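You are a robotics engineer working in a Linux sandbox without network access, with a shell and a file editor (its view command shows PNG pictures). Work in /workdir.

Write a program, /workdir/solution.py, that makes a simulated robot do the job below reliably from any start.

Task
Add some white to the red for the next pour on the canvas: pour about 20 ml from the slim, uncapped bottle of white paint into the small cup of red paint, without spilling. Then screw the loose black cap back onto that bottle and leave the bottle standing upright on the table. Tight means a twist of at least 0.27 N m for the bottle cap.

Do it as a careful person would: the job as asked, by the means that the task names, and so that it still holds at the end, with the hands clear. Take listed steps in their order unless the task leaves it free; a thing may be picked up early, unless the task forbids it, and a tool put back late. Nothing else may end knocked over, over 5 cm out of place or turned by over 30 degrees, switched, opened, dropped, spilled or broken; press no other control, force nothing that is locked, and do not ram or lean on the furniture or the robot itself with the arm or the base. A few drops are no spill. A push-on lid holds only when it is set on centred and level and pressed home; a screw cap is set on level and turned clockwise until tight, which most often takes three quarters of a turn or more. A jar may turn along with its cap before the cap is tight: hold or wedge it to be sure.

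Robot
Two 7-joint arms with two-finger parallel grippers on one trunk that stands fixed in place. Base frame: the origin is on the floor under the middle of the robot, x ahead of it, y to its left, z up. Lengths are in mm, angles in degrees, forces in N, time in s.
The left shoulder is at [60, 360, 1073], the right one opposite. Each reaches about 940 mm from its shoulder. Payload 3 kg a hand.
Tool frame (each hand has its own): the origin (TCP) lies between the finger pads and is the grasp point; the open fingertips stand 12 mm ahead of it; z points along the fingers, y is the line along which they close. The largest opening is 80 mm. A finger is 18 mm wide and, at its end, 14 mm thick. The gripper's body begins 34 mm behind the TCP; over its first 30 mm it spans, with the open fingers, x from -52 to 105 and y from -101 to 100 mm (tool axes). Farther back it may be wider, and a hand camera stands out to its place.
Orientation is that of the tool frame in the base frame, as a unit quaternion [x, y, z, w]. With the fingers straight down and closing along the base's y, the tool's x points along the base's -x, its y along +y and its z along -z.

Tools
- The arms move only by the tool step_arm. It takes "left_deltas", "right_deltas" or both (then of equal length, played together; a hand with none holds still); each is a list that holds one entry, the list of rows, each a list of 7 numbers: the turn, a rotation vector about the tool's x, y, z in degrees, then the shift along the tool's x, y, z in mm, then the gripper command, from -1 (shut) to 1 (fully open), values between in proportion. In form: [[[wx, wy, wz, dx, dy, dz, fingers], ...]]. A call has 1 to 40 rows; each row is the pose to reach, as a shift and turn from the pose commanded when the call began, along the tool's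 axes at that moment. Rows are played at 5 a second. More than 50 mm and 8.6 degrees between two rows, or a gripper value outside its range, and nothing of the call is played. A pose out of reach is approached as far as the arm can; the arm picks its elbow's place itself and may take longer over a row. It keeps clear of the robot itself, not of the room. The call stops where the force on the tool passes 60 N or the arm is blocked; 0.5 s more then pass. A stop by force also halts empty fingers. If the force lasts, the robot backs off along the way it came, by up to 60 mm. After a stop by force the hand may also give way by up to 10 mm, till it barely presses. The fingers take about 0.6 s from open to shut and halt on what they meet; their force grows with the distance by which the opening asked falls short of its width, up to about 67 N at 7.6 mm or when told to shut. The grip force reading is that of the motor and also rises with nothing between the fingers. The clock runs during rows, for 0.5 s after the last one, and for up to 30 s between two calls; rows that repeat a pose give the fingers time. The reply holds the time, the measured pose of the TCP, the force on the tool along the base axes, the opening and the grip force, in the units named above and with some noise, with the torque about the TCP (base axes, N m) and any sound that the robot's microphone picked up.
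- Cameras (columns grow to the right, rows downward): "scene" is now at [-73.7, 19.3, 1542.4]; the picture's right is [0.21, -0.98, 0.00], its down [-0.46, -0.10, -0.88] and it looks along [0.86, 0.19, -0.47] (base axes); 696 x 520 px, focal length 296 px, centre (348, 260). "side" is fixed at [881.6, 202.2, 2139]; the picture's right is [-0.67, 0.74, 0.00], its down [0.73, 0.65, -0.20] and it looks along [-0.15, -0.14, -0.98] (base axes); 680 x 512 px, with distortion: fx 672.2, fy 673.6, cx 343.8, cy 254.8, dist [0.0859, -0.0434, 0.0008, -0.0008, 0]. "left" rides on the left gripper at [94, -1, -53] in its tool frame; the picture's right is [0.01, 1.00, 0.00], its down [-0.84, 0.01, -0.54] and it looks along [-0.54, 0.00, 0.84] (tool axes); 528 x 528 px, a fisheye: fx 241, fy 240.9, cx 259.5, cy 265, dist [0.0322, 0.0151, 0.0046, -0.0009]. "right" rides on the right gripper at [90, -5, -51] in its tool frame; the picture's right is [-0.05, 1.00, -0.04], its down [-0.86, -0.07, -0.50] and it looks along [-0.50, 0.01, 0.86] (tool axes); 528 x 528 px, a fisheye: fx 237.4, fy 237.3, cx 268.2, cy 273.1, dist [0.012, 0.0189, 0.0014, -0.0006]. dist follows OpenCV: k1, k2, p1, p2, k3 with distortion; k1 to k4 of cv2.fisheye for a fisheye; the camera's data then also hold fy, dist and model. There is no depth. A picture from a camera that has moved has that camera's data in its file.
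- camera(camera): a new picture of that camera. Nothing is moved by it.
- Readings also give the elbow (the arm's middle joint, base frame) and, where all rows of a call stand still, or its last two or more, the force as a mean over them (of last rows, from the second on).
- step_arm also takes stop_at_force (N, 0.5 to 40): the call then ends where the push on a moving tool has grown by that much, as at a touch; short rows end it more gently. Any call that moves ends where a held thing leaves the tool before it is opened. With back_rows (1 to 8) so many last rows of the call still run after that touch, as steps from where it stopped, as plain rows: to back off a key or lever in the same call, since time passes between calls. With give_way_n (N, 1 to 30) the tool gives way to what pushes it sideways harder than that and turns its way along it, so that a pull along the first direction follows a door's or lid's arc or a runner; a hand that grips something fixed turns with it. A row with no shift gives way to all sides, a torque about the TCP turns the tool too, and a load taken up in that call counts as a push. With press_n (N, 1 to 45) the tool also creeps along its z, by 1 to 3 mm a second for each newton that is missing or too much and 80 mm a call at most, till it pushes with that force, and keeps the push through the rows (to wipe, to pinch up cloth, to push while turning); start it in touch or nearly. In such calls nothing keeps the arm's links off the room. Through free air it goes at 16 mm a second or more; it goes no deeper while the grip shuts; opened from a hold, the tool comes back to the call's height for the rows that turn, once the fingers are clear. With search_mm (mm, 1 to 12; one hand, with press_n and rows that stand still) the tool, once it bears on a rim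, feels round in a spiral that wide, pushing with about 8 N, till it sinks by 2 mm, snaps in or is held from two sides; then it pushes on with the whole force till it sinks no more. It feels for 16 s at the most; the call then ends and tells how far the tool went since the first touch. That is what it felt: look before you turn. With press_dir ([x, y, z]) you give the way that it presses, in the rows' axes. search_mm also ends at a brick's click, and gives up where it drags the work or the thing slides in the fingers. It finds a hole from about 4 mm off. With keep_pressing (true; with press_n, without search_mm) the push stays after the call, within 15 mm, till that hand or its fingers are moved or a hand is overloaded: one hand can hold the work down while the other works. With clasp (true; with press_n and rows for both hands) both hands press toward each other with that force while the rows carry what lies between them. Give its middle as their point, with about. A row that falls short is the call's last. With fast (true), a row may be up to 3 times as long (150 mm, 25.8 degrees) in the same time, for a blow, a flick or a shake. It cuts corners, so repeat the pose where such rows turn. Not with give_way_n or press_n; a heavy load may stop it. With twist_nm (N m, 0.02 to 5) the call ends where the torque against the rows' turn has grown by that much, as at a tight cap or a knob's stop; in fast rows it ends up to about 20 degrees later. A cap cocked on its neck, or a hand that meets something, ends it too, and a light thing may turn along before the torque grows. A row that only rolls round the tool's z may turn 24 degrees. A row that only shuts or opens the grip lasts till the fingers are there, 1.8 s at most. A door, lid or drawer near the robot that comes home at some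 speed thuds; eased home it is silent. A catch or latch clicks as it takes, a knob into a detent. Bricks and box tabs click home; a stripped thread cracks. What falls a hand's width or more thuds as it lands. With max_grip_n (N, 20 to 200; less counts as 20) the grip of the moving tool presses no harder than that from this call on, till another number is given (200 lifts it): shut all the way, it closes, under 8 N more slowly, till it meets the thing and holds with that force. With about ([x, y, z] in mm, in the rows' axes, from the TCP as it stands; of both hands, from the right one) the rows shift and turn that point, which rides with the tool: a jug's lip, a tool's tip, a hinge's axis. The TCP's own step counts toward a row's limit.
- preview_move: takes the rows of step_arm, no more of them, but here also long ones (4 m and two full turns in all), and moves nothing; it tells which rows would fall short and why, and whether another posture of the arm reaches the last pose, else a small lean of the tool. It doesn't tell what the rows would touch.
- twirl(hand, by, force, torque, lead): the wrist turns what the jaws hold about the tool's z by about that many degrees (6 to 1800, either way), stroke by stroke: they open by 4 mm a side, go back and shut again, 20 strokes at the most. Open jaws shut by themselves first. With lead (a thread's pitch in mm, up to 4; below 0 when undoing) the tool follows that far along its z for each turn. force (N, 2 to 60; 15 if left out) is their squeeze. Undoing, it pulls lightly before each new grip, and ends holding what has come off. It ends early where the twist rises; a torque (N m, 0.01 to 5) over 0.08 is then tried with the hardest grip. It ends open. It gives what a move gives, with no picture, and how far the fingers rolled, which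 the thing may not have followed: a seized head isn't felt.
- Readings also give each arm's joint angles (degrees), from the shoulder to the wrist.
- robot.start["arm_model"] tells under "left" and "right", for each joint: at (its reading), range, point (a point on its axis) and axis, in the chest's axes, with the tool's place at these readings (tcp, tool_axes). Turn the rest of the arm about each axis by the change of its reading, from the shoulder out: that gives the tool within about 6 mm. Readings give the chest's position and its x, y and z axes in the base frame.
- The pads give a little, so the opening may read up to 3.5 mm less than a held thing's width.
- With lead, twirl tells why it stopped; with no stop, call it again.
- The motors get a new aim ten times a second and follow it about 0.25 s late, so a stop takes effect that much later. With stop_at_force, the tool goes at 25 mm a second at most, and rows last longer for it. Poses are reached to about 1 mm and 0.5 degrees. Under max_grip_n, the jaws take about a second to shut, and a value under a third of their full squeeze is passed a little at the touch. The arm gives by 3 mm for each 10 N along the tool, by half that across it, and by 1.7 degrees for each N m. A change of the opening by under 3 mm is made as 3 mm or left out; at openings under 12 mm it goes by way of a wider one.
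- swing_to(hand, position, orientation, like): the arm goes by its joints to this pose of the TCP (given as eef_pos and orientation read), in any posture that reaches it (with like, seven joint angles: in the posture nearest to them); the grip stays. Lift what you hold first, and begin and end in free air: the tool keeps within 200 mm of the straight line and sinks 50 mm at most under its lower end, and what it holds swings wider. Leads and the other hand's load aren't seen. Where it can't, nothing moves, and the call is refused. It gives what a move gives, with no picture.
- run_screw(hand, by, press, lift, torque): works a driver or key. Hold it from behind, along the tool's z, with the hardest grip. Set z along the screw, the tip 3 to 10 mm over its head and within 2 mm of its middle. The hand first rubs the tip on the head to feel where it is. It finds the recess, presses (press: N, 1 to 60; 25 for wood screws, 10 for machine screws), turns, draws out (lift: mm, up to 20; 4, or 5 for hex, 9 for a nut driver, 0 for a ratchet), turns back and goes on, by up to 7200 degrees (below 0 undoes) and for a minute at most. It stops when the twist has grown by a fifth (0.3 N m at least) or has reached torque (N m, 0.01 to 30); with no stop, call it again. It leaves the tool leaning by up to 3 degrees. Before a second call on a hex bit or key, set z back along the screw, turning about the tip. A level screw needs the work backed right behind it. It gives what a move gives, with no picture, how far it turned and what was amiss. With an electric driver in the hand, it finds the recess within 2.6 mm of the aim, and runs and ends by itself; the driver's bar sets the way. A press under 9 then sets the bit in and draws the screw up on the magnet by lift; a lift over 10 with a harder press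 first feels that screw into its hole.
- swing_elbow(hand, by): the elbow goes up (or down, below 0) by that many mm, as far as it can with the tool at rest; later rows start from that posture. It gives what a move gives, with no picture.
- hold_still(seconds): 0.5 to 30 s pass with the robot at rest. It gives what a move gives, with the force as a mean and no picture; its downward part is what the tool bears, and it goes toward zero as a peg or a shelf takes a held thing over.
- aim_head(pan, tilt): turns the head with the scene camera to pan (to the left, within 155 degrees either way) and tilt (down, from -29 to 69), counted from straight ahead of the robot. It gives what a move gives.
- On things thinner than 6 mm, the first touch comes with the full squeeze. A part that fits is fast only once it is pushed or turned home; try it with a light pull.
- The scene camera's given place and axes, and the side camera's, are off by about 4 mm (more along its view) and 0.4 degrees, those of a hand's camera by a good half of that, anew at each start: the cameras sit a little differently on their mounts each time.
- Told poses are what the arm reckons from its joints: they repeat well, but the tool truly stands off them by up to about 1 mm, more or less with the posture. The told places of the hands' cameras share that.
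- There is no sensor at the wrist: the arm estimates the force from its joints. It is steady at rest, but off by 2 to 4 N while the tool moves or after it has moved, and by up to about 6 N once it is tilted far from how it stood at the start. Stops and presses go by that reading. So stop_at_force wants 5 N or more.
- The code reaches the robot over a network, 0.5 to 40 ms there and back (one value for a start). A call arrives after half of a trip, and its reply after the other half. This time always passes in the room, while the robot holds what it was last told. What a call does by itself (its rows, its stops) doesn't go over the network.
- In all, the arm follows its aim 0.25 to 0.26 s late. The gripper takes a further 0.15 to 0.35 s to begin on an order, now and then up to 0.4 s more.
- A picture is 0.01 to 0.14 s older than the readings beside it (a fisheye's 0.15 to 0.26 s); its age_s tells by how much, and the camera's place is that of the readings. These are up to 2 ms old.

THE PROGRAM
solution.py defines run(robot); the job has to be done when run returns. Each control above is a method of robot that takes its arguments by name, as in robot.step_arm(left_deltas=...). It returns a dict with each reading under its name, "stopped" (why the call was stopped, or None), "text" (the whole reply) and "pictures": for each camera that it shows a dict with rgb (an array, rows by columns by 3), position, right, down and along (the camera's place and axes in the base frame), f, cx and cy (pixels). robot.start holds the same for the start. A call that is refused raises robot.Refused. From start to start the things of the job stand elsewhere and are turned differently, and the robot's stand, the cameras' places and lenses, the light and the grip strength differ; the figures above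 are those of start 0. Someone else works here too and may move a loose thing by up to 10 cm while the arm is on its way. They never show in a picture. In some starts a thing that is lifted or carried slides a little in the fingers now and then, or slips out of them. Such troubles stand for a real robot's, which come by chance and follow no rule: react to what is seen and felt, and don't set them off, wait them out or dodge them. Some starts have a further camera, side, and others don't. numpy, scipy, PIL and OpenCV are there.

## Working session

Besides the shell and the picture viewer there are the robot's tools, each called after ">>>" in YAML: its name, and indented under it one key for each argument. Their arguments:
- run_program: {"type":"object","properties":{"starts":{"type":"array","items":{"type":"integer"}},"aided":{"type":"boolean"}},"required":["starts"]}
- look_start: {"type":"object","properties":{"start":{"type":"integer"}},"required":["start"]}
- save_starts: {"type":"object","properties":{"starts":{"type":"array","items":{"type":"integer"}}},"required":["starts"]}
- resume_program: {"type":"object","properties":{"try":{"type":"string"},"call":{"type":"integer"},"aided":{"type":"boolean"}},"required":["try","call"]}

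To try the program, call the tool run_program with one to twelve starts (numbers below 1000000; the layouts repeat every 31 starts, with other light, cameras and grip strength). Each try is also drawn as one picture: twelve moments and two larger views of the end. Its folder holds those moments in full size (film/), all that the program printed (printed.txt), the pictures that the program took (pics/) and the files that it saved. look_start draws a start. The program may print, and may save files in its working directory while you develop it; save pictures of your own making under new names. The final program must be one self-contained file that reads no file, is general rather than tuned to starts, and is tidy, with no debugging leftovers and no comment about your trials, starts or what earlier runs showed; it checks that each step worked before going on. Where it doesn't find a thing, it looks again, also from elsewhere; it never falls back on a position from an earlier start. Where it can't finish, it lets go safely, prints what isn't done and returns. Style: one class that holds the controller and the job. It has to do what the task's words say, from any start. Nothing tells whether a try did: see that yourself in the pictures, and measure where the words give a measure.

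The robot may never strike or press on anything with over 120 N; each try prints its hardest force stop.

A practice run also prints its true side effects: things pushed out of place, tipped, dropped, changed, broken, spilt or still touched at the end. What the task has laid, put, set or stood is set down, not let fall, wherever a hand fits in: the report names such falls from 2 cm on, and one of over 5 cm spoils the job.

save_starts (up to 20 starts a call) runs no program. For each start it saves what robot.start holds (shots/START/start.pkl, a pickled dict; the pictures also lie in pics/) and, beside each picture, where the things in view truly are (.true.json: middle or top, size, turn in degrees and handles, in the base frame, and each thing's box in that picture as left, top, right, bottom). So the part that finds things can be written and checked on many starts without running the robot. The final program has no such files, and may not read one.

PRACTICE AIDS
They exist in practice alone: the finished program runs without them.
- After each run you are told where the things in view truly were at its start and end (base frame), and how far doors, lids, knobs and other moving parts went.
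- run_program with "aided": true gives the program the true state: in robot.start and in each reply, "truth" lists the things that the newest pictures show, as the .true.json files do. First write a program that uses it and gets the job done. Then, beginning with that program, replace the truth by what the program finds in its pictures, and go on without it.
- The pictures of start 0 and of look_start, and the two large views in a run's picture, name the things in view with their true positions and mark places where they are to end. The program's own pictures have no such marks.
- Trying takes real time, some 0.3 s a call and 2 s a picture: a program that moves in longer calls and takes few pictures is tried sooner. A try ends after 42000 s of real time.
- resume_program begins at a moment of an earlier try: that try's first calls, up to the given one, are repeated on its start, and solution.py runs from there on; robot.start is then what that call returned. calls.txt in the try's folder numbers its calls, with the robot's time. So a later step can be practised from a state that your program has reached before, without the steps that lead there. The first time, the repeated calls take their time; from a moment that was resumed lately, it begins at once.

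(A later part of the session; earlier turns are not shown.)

```bash
cd /workdir && cat src/e_see.py src/m_job.py
```

```text
def clear_sight(view, gap):
    """The part of a hand camera's picture that the hand itself leaves free. The view is in the tool frame."""
    rows, columns = view.grey.shape
    off_centre = np.hypot(np.arange(columns) - view.centre[0], np.arange(rows)[:, None] - view.centre[1])
    mask = (off_centre < np.percentile(off_centre[view.grey > 30], 99.9) - 3).astype(np.float32)
    edge = project(view, grid([20], np.linspace(-110, 110, 23), [-35]).reshape(-1, 3))
    shapes = [np.vstack([edge, [columns + 50, 2 * rows], [-50, 2 * rows]])]
    for side in (-1, 1):
        corners = [(x, side * (gap / 2 + y), z) for x in (-10, 10) for y, z in [(-2, 13), (14, 13), (34, -36), (8, -36)]]
        shapes.append(cv2.convexHull(project(view, np.array(corners, float)).astype(np.float32)))
    for shape in shapes:
        cv2.fillPoly(mask, [np.round(shape).astype(np.int32)], 0)
    return mask


def colour_cast(view):
    """The colour that this camera gives the table's black top, scaled to a mean of one."""
    pixels = project(view, grid(np.arange(730, 870, 8), np.arange(-240, 420, 8), [TABLE_HEIGHT]))
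    pixels = pixels[read(view.valid, pixels) > 0.99]
    return np.array([np.median(read(view.rgb[..., c], pixels) / (read(view.grey, pixels) + 0.01)) for c in range(3)])


def add_planes(view, cast):
    """Take the colour cast out, and work out how white and how red each pixel is."""
    view.rgb = view.rgb / cast.astype(np.float32)
    red, green, blue = cv2.split(cv2.GaussianBlur(view.rgb, (0, 0), 0.7))
    view.white = np.minimum(np.minimum(red, green), blue)
    view.red = red - 1.15 * green


# ---------------------------------------------------------------- finding things

def silhouette(view, foot, radii, heights, counts):
    """The outline of an upright cone for fit_edges: counts gives the points on its foot, each side and its top."""
    foot = np.asarray(foot, float)[..., None, :]
    toward = view.place - foot
    flare = (radii[1] - radii[0]) / (heights[1] - heights[0])
    width = radii[0] + flare * (toward[..., 2] - heights[0])
    half = np.degrees(np.arccos(np.clip(width / np.maximum(apart(view.place, foot), 1), -1, 1)))
    low, side, top = ((np.arange(n) + 0.5) / max(n, 1) for n in counts)
    angle = np.concatenate([half * (2 * low - 1), half + 0 * side, -half + 0 * side, half + (360 - 2 * half) * top], -1)
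    rise = np.concatenate([0 * low, side, side, 1 + 0 * top])[:, None]
    outward = heading(azimuth(toward) + angle)
    points = foot + np.interp(rise, [0, 1], radii) * outward + np.interp(rise, [0, 1], heights) * UP
    return points, np.where((rise > 0) & (rise < 1), UP + flare * outward, np.cross(UP, outward)), outward


def ring(centre, radius, count=72):
    """A level circle for fit_edges."""
    outward = spokes(count)
    return centre[..., None, :] + radius * outward, np.cross(UP, outward), outward


def cup_outline(view, foot, scale=1.0):
    return silhouette(view, foot, (CUP_FOOT_RADIUS * scale, CUP_RADIUS * scale), (0, CUP_HEIGHT * scale), (6, 4, 14))


def bottle_outline(view, foot, scale=1.0):
    return silhouette(view, foot, (BOTTLE_RADIUS * scale,) * 2, (2, 0.8 * LABEL_TOP * scale), (12, 8, 0))


def likely_feet(sights, full_step, outline, feet, count):
    """The feet, well apart from each other, at which an outline stands out best in the images."""
    feet = feet.reshape(-1, 3)
    total, weight = np.zeros(len(feet)), np.zeros(len(feet))
    for view, image in sights:
        points, _, outward = outline(view, feet)
        inside, outside = project(view, points - 5 * outward), project(view, points + 5 * outward)
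        seen = read(view.valid, (inside + outside) / 2)
        total += (seen * np.clip((read(image, inside) - read(image, outside)) / full_step, 0, 1)).sum(1)
        weight += (0.3 + 0.7 * seen).sum(1)
    scores, found = total / weight, []
    for _ in range(count):
        found.append((feet[scores.argmax()], scores.max()))
        scores = np.where(apart(feet, found[-1][0]) < 30, 0, scores)
    return found


def find_standing(sights, full_step, outline, feet, tries=3):
    """The foot of the thing with this outline, and how sure that is (0 to 1)."""
    fits = [(fit_edges(sights, outline, foot, (4, 2), stiffness=np.array([0, 0, 0.3 if len(sights) > 1 else 30])), score)
            for foot, score in likely_feet(sights, full_step, outline, feet, tries)]
    return max(((foot, share * score) for (foot, share, _), score in fits), key=lambda fit: fit[1])


def front_edge(views, table):
    """A point on the table's front edge and the level direction from there onto the table."""
    starts = grid(np.arange(520, 780, 2.0), [50], [table - TABLE_THICKNESS]).reshape(-1, 1, 1, 3)
    inward = heading(np.arange(-25, 25.1, 0.5))[:, None]
    lines = starts + np.cross(UP, inward) * np.arange(-300, 351, 25)[:, None]
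    step = 0
    for view in views:
        image = np.log(cv2.GaussianBlur(view.rgb.max(2), (0, 0), 1.0) + 10)
        floor, face = (read(image, project(view, lines + side * 7 * inward)) for side in (-1, 1))
        step = step + np.percentile(floor - face, 30, axis=-1)
    start, direction = np.unravel_index(step.argmax(), step.shape)
    return starts[start, 0, 0], inward[direction, 0]


def unlike_table(views, places):
    """Which places look lighter than the black table, and which look coloured, in every view that shows them."""
    light = coloured = covered = True
    for view in views:
        pixels = project(view, places)
        rgb = np.stack([read(cv2.blur(view.rgb[..., c], (3, 3)), pixels) for c in range(3)], -1)
        hidden = read(view.valid, pixels) < 0.5
        dark, bright = np.percentile(rgb.max(-1)[~hidden], [25, 95])
        light = rgb.max(-1) > 0.7 * dark + 0.3 * bright
        vivid = np.ptp(rgb, axis=-1) > 0.4 * rgb.max(-1) + 5
        covered, coloured = covered & (light | vivid | hidden), coloured & (vivid | hidden)
    return covered, coloured


def find_disc(view, middle, span):
    """The middle of the cap's top where it shows best within span of a place, and how well it shows (0 to 1)."""
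    steps = np.arange(-span - 20, span + 21.0)
    places = middle + grid(steps, steps, [0])[:, :, 0]
    pixels = project(view, places)
    image = np.log(cv2.GaussianBlur(read(view.grey, pixels), (0, 0), 1.0) + 10)
    dark = (read(view.valid, pixels) > 0.5) & (image < np.median(image) + 1.0)
    down, across = np.gradient(image - 0.7 * cv2.GaussianBlur(image, (0, 0), 2.5))
    slope = across + 1j * down
    strength = np.abs(slope) / np.hypot(np.abs(slope), 0.02)
    around = np.arange(-20, 21) + 1j * np.arange(-20, 21)[:, None]
    rim, core = np.exp(-0.5 * (np.abs(around) - CAP_RADIUS) ** 2), np.abs(around) < CAP_RADIUS - 3.3
    match = -0.5 * cv2.filter2D(strength, -1, core / core.sum())
    for power, share in ((1, 0.2), (2, 0.5), (4, 0.3)):
        field = strength * np.exp(1j * power * np.angle(slope))
        kernel = share * rim / rim.sum() * np.exp(1j * power * np.angle(-around))
        match += cv2.filter2D(field.real, -1, kernel.real) + cv2.filter2D(field.imag, -1, kernel.imag)
    scores = (match * (cv2.blur(dark.astype(float), (33, 33)) > 0.85))[20:-20, 20:-20]
    return places[20:-20, 20:-20].reshape(-1, 3)[scores.argmax()], scores.max()


# ---------------------------------------------------------------- things at close range

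def wire_model(arcs, side):
    """Points and directions along level arcs and along an upright line and its mirror image.

    An arc is (radius, height, first angle, last angle, count); side is (x, y, lowest z, highest z, count).
    """
    points, along = [], []
    for radius, height, first, last, count in arcs:
        outward = heading(np.linspace(first, last, count))
        points.append(radius * outward + height * UP)
        along.append(np.sign(last - first) * np.cross(UP, outward))
    for sign in (1, -1):
        points.append(grid([side[0]], [sign * side[1]], np.linspace(*side[2:])).reshape(-1, 3))
        along.append(0 * points[-1] + sign * UP)
    return np.concatenate(points), np.concatenate(along)


def bottle_wires():
    """The edges of the collar, the neck and the label in a level hand's axes, from the bottle's mouth."""
    return wire_model([(14.2, -18.2, 110, 250, 14), (10.9, -16.5, 125, 235, 8), (11.3, -18.3, -60, 60, 10),
                       (11.5, -16.0, -65, 65, 10), (11.5, -0.8, 120, 240, 8), (26.4, -56.5, 0, 348, 30)],
                      (-2.6, 11.5, -13, -1.5, 10))


def cap_wires(eye, bare):
    """The cap's outline, clockwise, from the middle of its rim.

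    eye is the camera's height over the rim; no finger hides the cap's sides up to the height bare.
    """
    top = (115, 245) if eye < CAP_HEIGHT else (95, -95)
    rim = (245, 115) if eye > 0 else (-95, 95)
    return wire_model([(14.0, CAP_HEIGHT, *top, 14), (14.4, 0, *rim, 14)], (-4.6, 14.3, 1, bare, 8))


def match_wires(view, wires, start, stages, dark_inside=False):
    """The pose (x, y, z, turn about y) at which the wires lie best on edges, and how well they do (0 to 1).

    Each stage tries a grid round the best pose so far: it gives the spans, then the steps.
    """
    power, faint = (1, 0.06) if dark_inside else (2, 0.012)
    down, across = np.gradient(np.log(cv2.GaussianBlur(view.grey, (0, 0), 1.2) + 20))
    slope = across + 1j * down
    field = view.valid * np.abs(slope) / np.hypot(np.abs(slope), faint) * np.exp(1j * power * np.angle(slope))
    best = np.array(start, float)
    for spans, steps in stages:
        offsets = [step * np.arange(-(span // step), span // step + 1) for span, step in zip(spans, steps)]
        places, results = best[:3] + grid(*offsets[:3]).reshape(-1, 1, 3), []
        for lean in best[3] + offsets[3]:
            points, along = (part @ turn([0, 1, 0], lean).T for part in wires)
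            pixels = project(view, places + points)
            normal = (unit(project(view, places + points + 0.1 * along) - pixels) @ [-1j, 1]) ** power
            scores = (read(field.real, pixels) * normal.real + read(field.imag, pixels) * normal.imag).mean(1)
            results.append((scores.max(), *places[scores.argmax(), 0], lean))
        score, best = max(results)[0], np.array(max(results)[1:])
    return best, score


def find_rim(view, guess, span):
    """The middle of the cup's rim, seen from above within span of the guess; None where it isn't seen."""
    def outline(_, middle):
        return ring(middle, CUP_RADIUS + 0.6)

    sights, steps = [(view, view.red)], np.arange(-span, span + 1, 4)
    start, score = likely_feet(sights, 15, outline, guess + grid(steps, steps, [0]), 1)[0]
    fits = [fit_edges(sights, outline, middle, reaches, stiffness=np.array([0, 0, 0.5]))
            for middle, reaches in ((guess, (6, 3, 2)), (start, (14, 5, 2)))]
    rim, share, contrast = max(fits, key=lambda fit: fit[1] * (fit[2] > 4))
    return rim if score > 0.6 and share > 0.4 and contrast > 4 else None


def paint_depth(view, rim):
    """How far below the cup's rim the smooth wall meets the paint; None where that isn't seen."""
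    depths = np.arange(4, 40, 0.2)
    pixels = project(view, rim - depths[:, None, None] * UP + cup_inner_radius(depths)[:, None, None] * spokes(120))
    lengths = np.linalg.norm(pixels[0] - pixels[-1], axis=1)
    facing = (lengths > 0.6 * lengths.max()) & (read(view.valid, pixels[depths < 30]).min(0) > 0.99)
    if facing.sum() < 12:
        return None
    wall = np.log(np.stack([read(view.rgb[..., c], pixels) for c in range(3)], -1) + 25)
    slope = ndimage.gaussian_filter(wall, (3, 1, 0), order=(1, 0, 0), mode=("nearest", "wrap", "nearest"))
    change = np.linalg.norm(slope, axis=-1)[:, facing]
    profile = (change / np.hypot(change, 0.016)).mean(1)
    profile = profile[:profile.argmax() + 1]
    if np.ptp(profile) < 0.25:
        return None
    half = (profile.min() + profile.max()) / 2
    edge = profile.argmin() + np.argmax(profile[profile.argmin():] > half)
    return float(np.interp(half, profile[edge - 1:edge + 1], depths[edge - 1:edge + 1]))


def cup_inner_radius(depth):
    return CUP_RADIUS - 1.7 - 0.166 * depth


def volume_between(low, high):
    """What the cup holds between two depths under its rim."""
    return np.pi * cup_inner_radius((low + high) / 2 + MENISCUS) ** 2 * (low - high) / 1000


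# ---------------------------------------------------------------- the job

class PaintJob:
    """The controller and the job. A step that can't be done raises RuntimeError."""

    def __init__(self, robot):
        self.robot = robot
        self.state = dict(robot.start)
        self.arms = {hand: make_arm(robot.start, hand) for hand in HANDS}
        self.aim = {hand: self.pose(hand) for hand in HANDS}
        self.opening = {hand: 80.0 for hand in HANDS}
        self.camera_offsets, self.colour_casts = {}, {}

        self.table = None  # the height of its top
        self.edge = None  # a point on its front edge, and the direction onto it
        self.bottle = self.cup = self.cap = None  # the middles of their feet, where they last stood
        self.clutter = []  # upright cylinders (x, y, top, radius)
        self.covered_spots = self.free_spots = None
        self.doubted = []  # places at which the bottle was seen, but not got hold of

        self.holder = None  # the hand that holds the bottle
        self.wrist_side = self.grip_yaw = None
        self.mouth, self.lean = USUAL_MOUTH, 0.0  # the held bottle's place and forward lean in the hand's frame
        self.lifted = False
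        self.first_depth = None  # of the paint under the cup's rim
        self.poured = 0.0
        self.flow_tilt = FIRST_TILT
        self.cap_room = NARROW_ROOM  # how far from the lying cap the bottle has to stand
        self.cap_on = False

    # ------------------------------------------------------------ moving

    def call(self, control, **arguments):
        reply = getattr(self.robot, control)(**arguments)
        self.state.update(reply)
        return reply

    def pose(self, hand):
        return (np.array(self.state[hand + "_eef_pos"]),
                Rotation.from_quat(self.state[hand + "_orientation"]).as_matrix())

    def hand_frame(self, hand):
        """The TCP, and axes that point ahead, to the left and up while the hand holds the bottle upright."""
        place, tool = self.pose(hand)
        return place, tool @ level_tool(0).T

    def joints(self, hand):
        return np.array(self.state[hand + "_joint angles"])

    def gap(self, hand):
        return self.state[hand + "_finger_gap"]

    def off_aim(self, hand, pose):
        """How far the hand stands from a pose, in mm and in degrees."""
        place, tool = self.pose(hand)
        return np.linalg.norm(place - pose[0]), np.degrees(Rotation.from_matrix(tool.T @ pose[1]).magnitude())

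    def play(self, hand, poses, **options):
        """Go through the poses, a row each. Returns why the motion stopped early, or None."""
        for first in range(0, len(poses), 40):
            chunk = poses[first:first + 40]
            origin, axes = self.aim[hand]
            rows = [[*np.degrees(Rotation.from_matrix(axes.T @ tool).as_rotvec()).tolist(),
                     *(axes.T @ (place - origin)).tolist(), float(self.opening[hand]) / 40 - 1]
                    for place, tool in chunk]
            stopped = self.call("step_arm", **{hand + "_deltas": [rows]}, **options)["stopped"]
            shift, angle = self.off_aim(hand, chunk[-1])
            self.aim[hand] = self.pose(hand) if stopped or shift > 2.5 or angle > 1.2 else chunk[-1]
            if stopped:
                return stopped
        return None

    def line(self, hand, place, tool, step, swing):
        origin, axes = self.aim[hand]
        twist = Rotation.from_matrix(axes.T @ (axes if tool is None else tool)).as_rotvec()
        count = int(max(np.linalg.norm(place - origin) / step, np.degrees(np.linalg.norm(twist)) / swing)) + 1
        shares = np.convolve(np.ones(count), np.ones(min(count, 3))).cumsum()
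        return [(origin + s * (place - origin), axes @ Rotation.from_rotvec(s * twist).as_matrix())
                for s in shares / shares[-1]]

    def follow(self, hand, poses):
        """Play poses that lead through free air."""
        stopped = self.play(hand, poses)
        shift, angle = self.off_aim(hand, poses[-1])
        if stopped or shift > 8 or angle > 3:
            raise RuntimeError(f"the {hand} hand didn't get where it was sent ({stopped or 'out of reach'})")

    def move(self, hand, place, tool=None, step=35.0, swing=6.0):
        self.follow(hand, self.line(hand, place, tool, step, swing))

    def shift(self, hand, by, step=35.0):
        self.move(hand, self.aim[hand][0] + by, step=step)

    def settle(self, hand, place, tool):
        """Go to a pose, and take out what the arm misses it by."""
        self.move(hand, place, tool, step=15)
        for _ in range(3):
            if self.off_aim(hand, (place, tool))[0] < 0.6:
                break
            self.play(hand, [(self.aim[hand][0] + 0.8 * (place - self.pose(hand)[0]), tool)])

    def touch_down(self, hand, depth):
        """Lower the hand till it meets something, by this much at most. Returns whether it did."""
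        place, tool = self.aim[hand]
        steps = np.linspace(0, depth, int(depth / 2) + 2)[1:]
        return self.play(hand, [(place - s * UP, tool) for s in steps], stop_at_force=6) is not None

    def swing(self, hand, place, tool, posture):
        reply = self.call("swing_to", hand=hand, position=place.tolist(), like=posture.tolist(),
                          orientation=Rotation.from_matrix(tool).as_quat().tolist())
        self.aim[hand] = self.pose(hand)
        if reply["stopped"] or self.off_aim(hand, (place, tool))[0] > 10:
            raise RuntimeError(f"the {hand} arm didn't get where it was swung ({reply['stopped']})")

    def fingers(self, hand, opening):
        self.opening[hand] = min(opening, 80.0)
        self.play(hand, [self.aim[hand]] * 2)

    def release(self, hand):
        """Open a little, by stages, so that nothing that clings to a pad is flung."""
        for opening in self.gap(hand) + np.array([4, 7.5, 11, 16]):
            self.fingers(hand, opening)

    def hover(self, hand, place, yaw=0.0):
        """Bring the empty hand to a place high over the table, fingers down."""
        arm, place, tool = self.arms[hand], np.array(place, float), down_tool(yaw)
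        if self.aim[hand][1][2, 2] < -0.7:
            self.move(hand, place, tool, step=45, swing=8)
        else:
            posture, _ = arm_reach(arm, np.array([[0.0, 0, 0, 110, 0, 70, 0]]), place[None], tool[None])
            self.swing(hand, place, tool, posture[0])

    def rise(self, hand, height):
        """Go straight up, unless the hand is that high over the table already."""
        missing = self.table + height - self.aim[hand][0][2]
        if missing > 5:
            self.play(hand, self.line(hand, self.aim[hand][0] + missing * UP, None, 30, 6))

    def park(self, hand):
        self.hover(hand, [500, 420 * self.arms[hand].mirror, 1130])

    # ------------------------------------------------------------ planning

    def posts(self, *names):
        """The named things and the clutter, as upright cylinders."""
        sizes = {"bottle": (BOTTLE_HEIGHT + 5, BOTTLE_RADIUS), "cup": (CUP_HEIGHT, CUP_RADIUS),
                 "cap": (CAP_HEIGHT, CAP_RADIUS)}
        return self.clutter + [(*getattr(self, name)[:2], self.table + sizes[name][0], sizes[name][1])
                               for name in names if getattr(self, name) is not None]

    def bearing(self, hand, place):
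        return azimuth(place - self.arms[hand].points[0])

    def level_posture(self, hand, place, side):
        """A rough posture for level fingers; side tells which way the wrist is bent."""
        base = -self.arms[hand].mirror * self.bearing(hand, place)
        return np.array([base + 10 * side, 45, 0, 100, -125 * side, 60, -25 * side])

    def down_posture(self, hand, place, yaw):
        mirror, bearing = self.arms[hand].mirror, self.bearing(hand, place)
        return np.array([-mirror * bearing, 35, 0, 80, 0, 65, mirror * (yaw - bearing)])

    def rate(self, hand, postures, paths, posts):
        """For each path of poses: its least slack in the joints, its least room, and its first posture."""
        arm, joints = self.arms[hand], np.array(postures, float)
        slack = room = np.full(len(paths), 999.0)
        first = None
        for poses in zip(*paths):
            joints, spare = arm_reach(arm, joints, np.array([p[0] for p in poses]), np.array([p[1] for p in poses]))
            first = joints if first is None else first
            balls = arm_balls(arm, joints)
            over_table = (balls[..., 2] - balls[..., 3]).min(1) - self.table
            slack = np.minimum(slack, spare)
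            room = np.minimum(room, np.where(over_table < 0, over_table, room_left(balls, posts)))
        return slack, room, first

    @staticmethod
    def merit(slack, room):
        """Above zero for a path that can be taken; it rises with both margins till they are ample."""
        return np.minimum(np.minimum(1.5 * (slack - 7), room - 3), 25)

    def plan_grasp(self, hand, side):
        """The best way for level fingers to come at the bottle."""
        bends = np.arange(14.0, 92.0, 4.0)
        yaws = self.bearing(hand, self.bottle) + self.arms[hand].mirror * side * bends
        grip = self.bottle + GRIP_HEIGHT * UP
        paths = [[(grip - back * heading(yaw) + lift * UP, level_tool(yaw)) for back, lift in
                  [(STAND_OFF, OVERHEAD), (STAND_OFF, 0), (60, 0), (30, 0), (0, 0), (0, CARRY_HEIGHT)]] for yaw in yaws]
        slack, room, first = self.rate(hand, [self.level_posture(hand, grip, side)] * len(paths), paths,
                                       self.posts("cup", "cap"))
        merit = self.merit(slack, room)
        best = np.argmax(merit - 0.05 * np.abs(bends - 36))
        return SimpleNamespace(merit=merit[best], hand=hand, side=side, yaw=yaws[best], posture=first[best])

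    def pour_pose(self, plan, tilt, lift=0.0):
        """The tool's pose with the bottle tipped by tilt and its lip over the cup."""
        ahead = heading(plan.way)
        upright = turn(UP, plan.yaw) @ turn([0, 1, 0], -self.lean)
        frame = turn(np.cross(UP, ahead), tilt) @ upright
        lip = self.mouth + upright.T @ ahead * NECK_RADIUS
        over_rim = np.interp(tilt, [0, 45, 70, 85, 100], [190, 108, 58, 38, 33]) + plan.lift + lift
        short = np.interp(tilt, [0, LOOK_TILT], [80, 6])
        return self.cup + (CUP_HEIGHT + over_rim) * UP - short * ahead - frame @ lip, frame @ level_tool(0)

    def plan_pour(self, side):
        """The best way for the left hand to tip the bottle so that its own camera looks into the cup."""
        bearing = self.bearing("left", self.cup)
        plans = [SimpleNamespace(yaw=bearing + side * bend, way=bearing + side * bend - slant, tilt=0.0,
                                 lift=max(0, slant - 70), cost=0.05 * abs(bend - 38) + 0.4 * (slant - 50))
                 for bend in range(18, 64, 5) for slant in (50, 56, 62, 70, 80)]
        paths = [[self.pour_pose(plan, tilt) for tilt in np.linspace(0, LAST_TILT, 9)] for plan in plans]
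        slack, room, _ = self.rate("left", [self.level_posture("left", self.cup, side)] * len(paths), paths,
                                   self.posts("cup"))
        for plan, merit in zip(plans, self.merit(slack, room + 10)):
            plan.merit = merit
        return max(plans, key=lambda plan: (plan.merit > 0, plan.merit - plan.cost))

    def from_above(self, spots):
        """The merit of bringing the right hand straight down over a bottle on each of these spots."""
        paths = [[(spot + lift * UP, down_tool(0)) for lift in (OVERHEAD, BOTTLE_HEIGHT)] for spot in spots]
        return self.merit(self.rate("right", [self.down_posture("right", spot, 0) for spot in spots], paths, [])[0], 999)

    def from_the_side(self, hand, side, spots, posts):
        """For each spot, the merit and the yaw of the best way for the level hand to hold the bottle there."""
        yaws = self.bearing(hand, spots)[:, None] + self.arms[hand].mirror * side * np.array([38, 22, 54])
        paths = [[(spot + (GRIP_HEIGHT + lift) * UP - back * heading(yaw), level_tool(yaw))
                  for back, lift in [(0, CARRY_HEIGHT), (0, 0), (45, 0), (STAND_OFF, 0)]]
                 for spot, choices in zip(spots, yaws) for yaw in choices]
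        slack, room, _ = self.rate(hand, [self.level_posture(hand, path[0][0], side) for path in paths], paths, posts)
        merit = self.merit(slack, room - 10).reshape(yaws.shape)
        return merit.max(1), yaws[np.arange(len(spots)), merit.argmax(1)]

    def plan_stand(self, hand, side, purpose):
        """The best free spot for this hand to stand the bottle on.

        The purpose is to "screw" the cap on there, to "wait" while the cap is picked up, or to "regrasp" the
        bottle with the left hand. A spot that also suits the screwing is preferred.
        """
        spots = self.free_spots[apart(self.free_spots, self.cup) > 90]
        if not len(spots):
            raise RuntimeError("there is no free spot on the table to stand the bottle on")
        screwing, posts = self.from_above(spots), self.posts("cup")
        merits = [screwing] if purpose == "screw" else []
        if purpose != "screw" and self.cap is not None:
            merits.append(0.4 * (apart(spots, self.cap) - (self.cap_room if purpose == "wait" else 50)))
            posts += [(*self.cap[:2], self.table + (400 if purpose == "wait" else CAP_HEIGHT), 25)]
        if purpose == "regrasp":
            merits.append(self.from_the_side("left", 1, spots, posts)[0])
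        merit, yaws = self.from_the_side(hand, side, spots, posts)
        merit = np.min(merits + [merit], 0)
        both = np.minimum(merit, screwing)
        cost = np.abs(spots[:, 1]) / 100 + np.maximum(90 - self.behind_edge(spots), 0) / 10
        best = np.argmax(np.where(both > 0, both + 50, merit) - cost)
        return SimpleNamespace(merit=merit[best], spot=spots[best], yaw=yaws[best])

    def plan_hold(self):
        """The best grasp for the left hand, with all that it is to do with the bottle in mind."""
        plans = [self.plan_grasp("left", side) for side in (1, -1)]
        for plan in plans:
            plan.merit = min(plan.merit, self.plan_pour(plan.side).merit, self.plan_stand("left", plan.side, "screw").merit)
            if plan.merit > 3:
                return plan
        return max(plans, key=lambda plan: plan.merit)

    def over_cap(self, place):
        """Where the right hand begins its way down to a cap at this place."""
        return place + OVERHEAD * UP - 30 * heading(self.bearing("right", place))

    def plan_cap_grasp(self, place, options=None, alone=False):
        """The best yaw and lean for the right hand to come down on a cap; it leans only where it must to reach."""
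        bearing = self.bearing("right", place)
        options = options or ([(bearing + yaw, 0) for yaw in range(-90, 166, 15)]
                              + [(bearing + yaw, lean) for yaw in (-30, 0, 30) for lean in (10, 18)]
                              + [(bearing + yaw, -lean) for yaw in (-155, 155) for lean in (15, 25, 35)])
        posts = self.posts("bottle", "cup")
        if self.holder:
            balls = arm_balls(self.arms["left"], self.joints("left")[None])[0, :-2]
            posts += [(x, y, z + radius, radius) for x, y, z, radius in balls]
        paths = [[(stop, down_tool(*option)) for stop in
                  (self.over_cap(place), place + 120 * UP, place + 60 * UP, place + CAP_HEIGHT * UP)] for option in options]
        slack, room, _ = self.rate("right", [self.down_posture("right", place, yaw) for yaw, _ in options], paths,
                                   [] if alone else posts)
        merit, costs = self.merit(slack, room + 5), []
        for yaw, lean in options:
            tips = place + 35 * heading(np.array([yaw - 90, yaw + 90]))[:, None]
            crowding = 25 - apart(tips, self.covered_spots).min(initial=25)
            costs.append(0.03 * abs(yaw - 45) + crowding + (18 + 0.3 * abs(lean) if lean else 0))
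        best = np.argmax(np.where(merit > 0, merit - costs, merit - 100))
        return SimpleNamespace(merit=merit[best], yaw=options[best][0], lean=options[best][1])
```

```bash
cd /workdir && cat src/n_look.py src/o_bottle.py src/p_pour.py
```

```text
    # ------------------------------------------------------------ looking

    def look(self, camera, wait=0.5, shots=1):
        """A view from the camera once all is at rest; several shots are averaged against the grain."""
        self.call("hold_still", seconds=wait)
        pictures = [self.call("camera", camera=camera)["pictures"][camera] for _ in range(shots)]
        view = make_view({**pictures[-1], "rgb": np.mean([picture["rgb"] for picture in pictures], 0)})
        if camera in HANDS:
            (place, tool), gap = self.pose(camera), self.gap(camera)
            if self.camera_offsets.get(camera) is None and gap > 78:
                self.camera_offsets[camera] = camera_offset(seen_from(view, place, tool), gap)
            if self.camera_offsets.get(camera) is not None:
                view.place = view.place + tool @ self.camera_offsets[camera]
            view.valid = clear_sight(seen_from(view, place, tool), gap)
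        if camera not in self.colour_casts:
            self.colour_casts[camera] = colour_cast(view)
        add_planes(view, self.colour_casts[camera])
        return view

    def look_around(self, aside):
        """Views of the table's front from both hands and, last, from the head."""
        views = []
        for hand, places in (("left", [[600, 290, 1100]]), ("right", [[660, -40, 1080], [600, -230, 1080]])):
            for place in places:
                self.hover(hand, np.add(place, aside))
                views.append(self.look(hand))
            self.park(hand)
        self.call("aim_head", pan=4, tilt=40)
        return views + [self.look("scene")]

    def survey(self):
        """Find the cup, the bottle and the cap, and see what else is on the table."""
        heights = TABLE_HEIGHT + np.array([-10, 0, 10]) if self.table is None else [self.table]
        feet = grid(np.arange(610, 1000, 6), np.arange(-350, 540, 6), heights).reshape(-1, 3)
        doubts = sum((apart(feet, place) < 40 for place in self.doubted), np.zeros(len(feet)))
        for aside in ([0, 0, 0], [-50, 90, -30], [60, -80, -30]):
            views = self.look_around(aside)
            cup, cup_score = find_standing([(view, view.red) for view in views], 15, cup_outline, feet)
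            bottle, score = find_standing([(view, view.white) for view in views], 30, bottle_outline, feet[doubts < 2], 6)
            if cup_score > 0.4 and score > 0.3:
                break
            doubts[:] = 0
        else:
            raise RuntimeError("the bottle isn't to be seen standing" if cup_score > 0.4 else "the cup isn't to be seen")
        if self.table is None:
            self.table = (cup[2] + bottle[2]) / 2
        self.cup, self.bottle = self.on_table(cup), self.on_table(bottle)
        self.map_table(views)
        if not self.cap_on:
            self.find_cap()
            self.park("right")

    def on_table(self, place):
        return np.array([place[0], place[1], self.table])

    def behind_edge(self, places):
        return (places - self.edge[0]) @ self.edge[1]

    def map_table(self, views):
        """Note the other paint cups, the covered parts of the table, and the spots that are free."""
        cells = grid(np.arange(560, 1100, 5), np.arange(-420, 560, 5), [self.table])[:, :, 0]
        self.edge = front_edge(views[:-1], self.table)
        inside = self.behind_edge(cells)
        others = (inside > 25) & (apart(cells, self.bottle) > 50) & (apart(cells, self.cup) > 60)
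        covered = ndimage.binary_opening(unlike_table(views, cells)[0] & others)
        tall = ndimage.binary_opening(unlike_table(views, cells + 35 * UP)[1] & others, np.ones((7, 7)))
        free = (5 * ndimage.distance_transform_edt(~covered & ~tall) > 45) & (inside > 55)
        free &= (cells[..., 0] < 840) & (np.abs(cells[..., 1]) < 270)
        sparse = cells[::3, ::3]
        self.clutter = [(x, y, self.table + 95, 12) for x, y, _ in sparse[tall[::3, ::3]]]
        self.covered_spots = cells[covered]
        self.free_spots = np.vstack([sparse[free[::3, ::3]], self.bottle])

    def find_cap(self):
        """Look for the cap from above: first where it was, then along the table's front. Sightings add up."""
        areas = ([] if self.cap is None else [self.cap]) + [[800, -180], [780, -290], [800, -60], [740, 80], [900, -200]]
        self.cap, best, sightings = None, 0.25, []
        for area in map(self.on_table, areas):
            bearing, shoulder = self.bearing("right", area), self.on_table(self.arms["right"].points[0])
            self.hover("right", shoulder + min(apart(area, shoulder) - 60, 670) * heading(bearing) + 250 * UP, bearing)
            top, score = find_disc(self.look("right", shots=3), area + CAP_HEIGHT * UP, 170)
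            if self.behind_edge(top) > 0 and apart(top, self.bottle) > 38:
                sightings.append((top, score))
                total = 0.15 + sum(sure - 0.15 for place, sure in sightings if apart(place, top) < 6)
                if total > best:
                    self.cap, best = self.on_table(top), total
            if best > 0.38:
                break

    def sight_bottle(self, hand, strict=True):
        """Check from the level hand that the bottle stands where it is thought to, and refine that place."""
        view = self.look(hand)
        fits = [find_standing([(view, view.white)], 30, bottle_outline, self.bottle + grid(steps, steps, [0]), tries)
                for steps, tries in (([0], 1), ([-4, 0, 4], 1), (np.arange(-108, 109, 4), 3))]
        foot, score = max(fits, key=lambda fit: fit[1] - 0.2 * (apart(fit[0], self.bottle) > 12))
        near = apart(foot, self.bottle) < 20
        if near and score > 0.45:
            self.bottle = self.on_table(foot)
        elif strict and not (near and score > 0.22):
            raise RuntimeError("the bottle doesn't stand where it was seen")

    def see_cap(self, view, rim, bare, span):
        """The middle of the cap's rim in the hand's frame, near the place given; None where it isn't seen."""
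        for stages in ([((6, span, 7, 0), (1.5, 0.5, 0.5, 1))], [((1.5, 0.5, 1, 0), (0.25, 0.25, 0.25, 1))]):
            pose, score = match_wires(view, cap_wires(view.place[2] - rim[2], bare), [*rim, 0], stages, dark_inside=True)
            rim = pose[:3]
        return rim if score > 0.5 else None

    def see_mouth(self, hand, spans, view=None):
        """The mouth and the lean of the bottle between the fingers, in the hand's frame; None where it isn't seen."""
        view = seen_from(view or self.look(hand), *self.hand_frame(hand))
        if self.cap_on:
            rim = self.see_cap(view, self.mouth - CAP_HOME * UP, 13, spans[1])
            return None if rim is None else (rim + CAP_HOME * UP, 0.0)
        pose, score = match_wires(view, bottle_wires(), [*self.mouth, self.lean],
                                  [((*spans, 0), (2, 0.7, 0.7, 1)), ((2, 0.5, 1, 10), (1, 0.5, 0.5, 2)),
                                   ((0.5, 0.25, 0.25, 1), (0.25, 0.25, 0.25, 0.5))])
        return (pose[:3], pose[3]) if score > 0.45 else None

    # ------------------------------------------------------------ handling the bottle

    def hold_bottle(self):
        """Get the bottle into the left hand. One that stands awkwardly for it is moved first."""
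        if self.holder:
            return
        plan = self.plan_hold()
        if plan.merit <= 0:
            fetch = max((self.plan_grasp(hand, side) for hand in HANDS for side in (1, -1)),
                        key=lambda fetch: min(fetch.merit, self.plan_stand(fetch.hand, fetch.side, "regrasp").merit))
            self.take_bottle(fetch)
            self.move_bottle("regrasp")
            self.let_go()
            plan = self.plan_hold()
        self.take_bottle(plan)

    def take_bottle(self, plan):
        if plan.merit < -3:
            raise RuntimeError("no hand can get at the bottle and on to the cup")
        hand, ahead = plan.hand, heading(plan.yaw)
        self.wrist_side, self.grip_yaw = plan.side, plan.yaw
        self.swing(hand, self.bottle + (GRIP_HEIGHT + OVERHEAD) * UP - STAND_OFF * ahead, level_tool(plan.yaw),
                   plan.posture)
        self.shift(hand, (130 - OVERHEAD) * UP)
        found_again = any(apart(place, self.bottle) < 15 for place in self.doubted)
        self.doubted.append(self.bottle)
        for back in (STAND_OFF, 55, 0):
            self.sight_bottle(hand, strict=not found_again)
            self.move(hand, self.bottle + GRIP_HEIGHT * UP - back * ahead, step=20)
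        self.grip_bottle(hand)
        self.doubted.clear()

    def grip_bottle(self, hand):
        """Centre the open hand on the standing bottle and close it."""
        self.mouth, self.lean = USUAL_MOUTH, 0.0
        seen = self.see_mouth(hand, (10, 6, 8))
        if seen is None:
            raise RuntimeError("the bottle isn't between the fingers")
        place, frame = self.hand_frame(hand)
        self.settle(hand, place + frame @ np.clip(seen[0] - USUAL_MOUTH, [-12, -8, -3], 12), level_tool(self.grip_yaw))
        self.fingers(hand, GRIP_OPENING)
        self.holder = hand
        self.check_grip()
        place, frame = self.hand_frame(hand)
        self.bottle = self.on_table(place + frame @ self.mouth)

    def check_grip(self, view=None):
        """Follow the bottle's place in the fingers. With a view given, only a clear slide is taken up."""
        if self.gap(self.holder) < GRIP_OPENING + 4:
            raise RuntimeError("the bottle isn't in the fingers")
        seen = self.see_mouth(self.holder, (8, 0.7, 8) if view else (14, 0.7, 35), view)
        if seen and (view is None or np.linalg.norm(seen[0] - self.mouth) > 3):
            self.mouth, self.lean = seen
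        if np.linalg.norm(self.mouth - USUAL_MOUTH) > 14 or not (seen or view):
            raise RuntimeError("the bottle has slid in the fingers")

    def lift_bottle(self):
        if not self.lifted:
            self.lifted = True
            self.shift(self.holder, CARRY_HEIGHT * UP, step=10)
        self.check_grip()

    def stand_bottle(self, spot, yaw, margin):
        """Carry the bottle to a spot and feel for the table there, from margin above it on."""
        hand, place = self.holder, spot + BOTTLE_HEIGHT * UP - turn(UP, yaw) @ self.mouth
        self.move(hand, place + CARRY_HEIGHT * UP, level_tool(yaw), step=30)
        self.move(hand, place + margin * UP, step=20)
        for _ in range(2):
            touched = self.touch_down(hand, self.aim[hand][0][2] - place[2] + 8)
            if touched and self.pose(hand)[0][2] - place[2] < margin - 14:
                self.bottle, self.grip_yaw, self.lifted = spot, yaw, False
                return
        self.move(hand, place + CARRY_HEIGHT * UP, step=20)
        raise RuntimeError("the bottle didn't come down on the table")

    def move_bottle(self, purpose):
        """Stand the bottle on the best spot, and keep hold of it there."""
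        plan = self.plan_stand(self.holder, self.wrist_side, purpose)
        if self.holder == "left" and apart(plan.spot, self.aim["right"][0]) < 190:
            self.park("right")
        self.lift_bottle()
        self.stand_bottle(plan.spot, plan.yaw, 22)
        self.check_grip()
        if np.linalg.norm(self.mouth - USUAL_MOUTH) > 4 or abs(self.lean) > 2.5:
            hand = self.release_bottle()
            self.move(hand, self.bottle + GRIP_HEIGHT * UP, step=10)
            self.grip_bottle(hand)

    def release_bottle(self):
        """Open the hand round the standing bottle; a bottle that clings to a pad is gripped and let go anew."""
        hand = self.holder
        for _ in range(4):
            self.release(hand)
            seen = self.see_mouth(hand, (6, 12, 5))
            if seen is None or abs(seen[0][1]) < 4.5:
                break
            self.fingers(hand, GRIP_OPENING)
        self.fingers(hand, 80)
        self.holder, self.lifted, self.mouth, self.lean = None, False, USUAL_MOUTH, 0.0
        return hand

    def back_off(self, hand):
        place, frame = self.hand_frame(hand)
        self.shift(hand, -np.clip(STAND_OFF - (self.bottle - place) @ frame[:, 0], 0, STAND_OFF) * frame[:, 0], step=15)

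    def let_go(self):
        """Set down what the hands hold, open them and take them out of the way."""
        if self.pose("right")[1][2, 2] < -0.7:
            if self.holds_cap() and not self.cap_on:
                self.rise("right", OVERHEAD)
                self.put_cap_down(self.cap, self.plan_cap_grasp(self.cap))
            self.clear_right_hand()
        if self.holder:
            if self.lifted and self.gap(self.holder) > GRIP_OPENING + 4:
                self.rise(self.holder, GRIP_HEIGHT + CARRY_HEIGHT)
                self.stand_bottle(self.bottle, self.grip_yaw, 70)
            self.release_bottle()
        for hand in HANDS:
            if self.pose(hand)[1][2, 2] > -0.7:
                self.back_off(hand)
                self.rise(hand, GRIP_HEIGHT + OVERHEAD)
                self.park(hand)

    # ------------------------------------------------------------ pouring

    def pour(self):
        """Pour till the paint in the cup has risen by the dose."""
        if self.poured > DOSE - 2.5:
            return
        self.hold_bottle()
        self.lift_bottle()
        plan = self.go_to_cup()
        for _ in range(4):
            self.measure_paint()
            if self.poured > DOSE - 2.5:
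                break
            try:
                self.let_flow(plan, DOSE - self.poured)
            finally:
                self.tip(plan, LOOK_TILT, 8)
                self.call("hold_still", seconds=1.5)
        else:
            raise RuntimeError("too little paint comes out of the bottle")
        self.tip(plan, 0, 6)

    def tip(self, plan, tilt, pace, lift=0.0):
        tilts = np.linspace(plan.tilt, tilt, int(abs(tilt - plan.tilt) / pace) + 2)[1:]
        poses = [self.pour_pose(plan, angle, lift * angle / LOOK_TILT) for angle in tilts]
        plan.tilt = tilt
        self.follow("left", self.line("left", *poses[0], 45, 8.3) + poses[1:])

    def go_to_cup(self):
        """Bring the half-tipped bottle over the cup; it stays high till the cup is seen in its place."""
        for _ in range(3):
            plan = self.plan_pour(self.wrist_side)
            if plan.merit < -3:
                break
            self.move("left", *self.pour_pose(plan, 0), step=30)
            self.tip(plan, LOOK_TILT, 6, lift=55)
            view = self.look("left")
            self.check_grip(view)
            rim = find_rim(view, self.cup + CUP_HEIGHT * UP, 132)
            if rim is not None and apart(rim, self.cup) < 15:
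                self.cup = self.on_table(rim)
                self.move("left", *self.pour_pose(plan, LOOK_TILT), step=20)
                return plan
            self.tip(plan, 0, 6, lift=55)
            if rim is None:
                break
            self.cup = self.on_table(rim)
        raise RuntimeError("the cup isn't where the bottle can be tipped over it")

    def see_paint(self):
        """The paint's depth under the rim of the cup, which has to stand under the bottle's lip."""
        view = self.look("left")
        rim = find_rim(view, self.cup + CUP_HEIGHT * UP, 12)
        if rim is None or apart(rim, self.cup) > 9:
            raise RuntimeError("the cup isn't under the bottle")
        self.check_grip(view)
        depth = paint_depth(view, rim)
        if depth is None:
            raise RuntimeError("the paint's level isn't to be seen")
        return depth, rim

    def measure_paint(self):
        depth, rim = self.see_paint()
        self.cup = self.on_table(rim)
        if self.first_depth is None:
            self.first_depth = depth
        self.poured = volume_between(self.first_depth, depth)

    def let_flow(self, plan, wanted):
        """Tip the bottle bit by bit, till what has run out and what is still on its way make up the amount."""
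        self.tip(plan, FIRST_TILT, 4)
        start = self.see_paint()[0]
        self.tip(plan, max(self.flow_tilt - 1, FIRST_TILT + 3), 3)
        times, amounts = [self.state["time_s"]], [0.0]
        tipped = times[0]
        while plan.tilt < LAST_TILT:
            amounts.append(max(volume_between(start, self.see_paint()[0]), 0))
            times.append(self.state["time_s"])
            rate = max(amounts[-1] - np.interp(times[-1] - 2.5, times, amounts), 0) / 2.5
            if amounts[-1] + 1.2 * rate > wanted - 1:
                break
            if times[-1] - tipped > (1 if amounts[-1] < 2 and plan.tilt < 90 else 2) and amounts[-1] + 4 * rate < wanted:
                self.tip(plan, plan.tilt + 1, 2)
                tipped, self.flow_tilt = self.state["time_s"], plan.tilt
```

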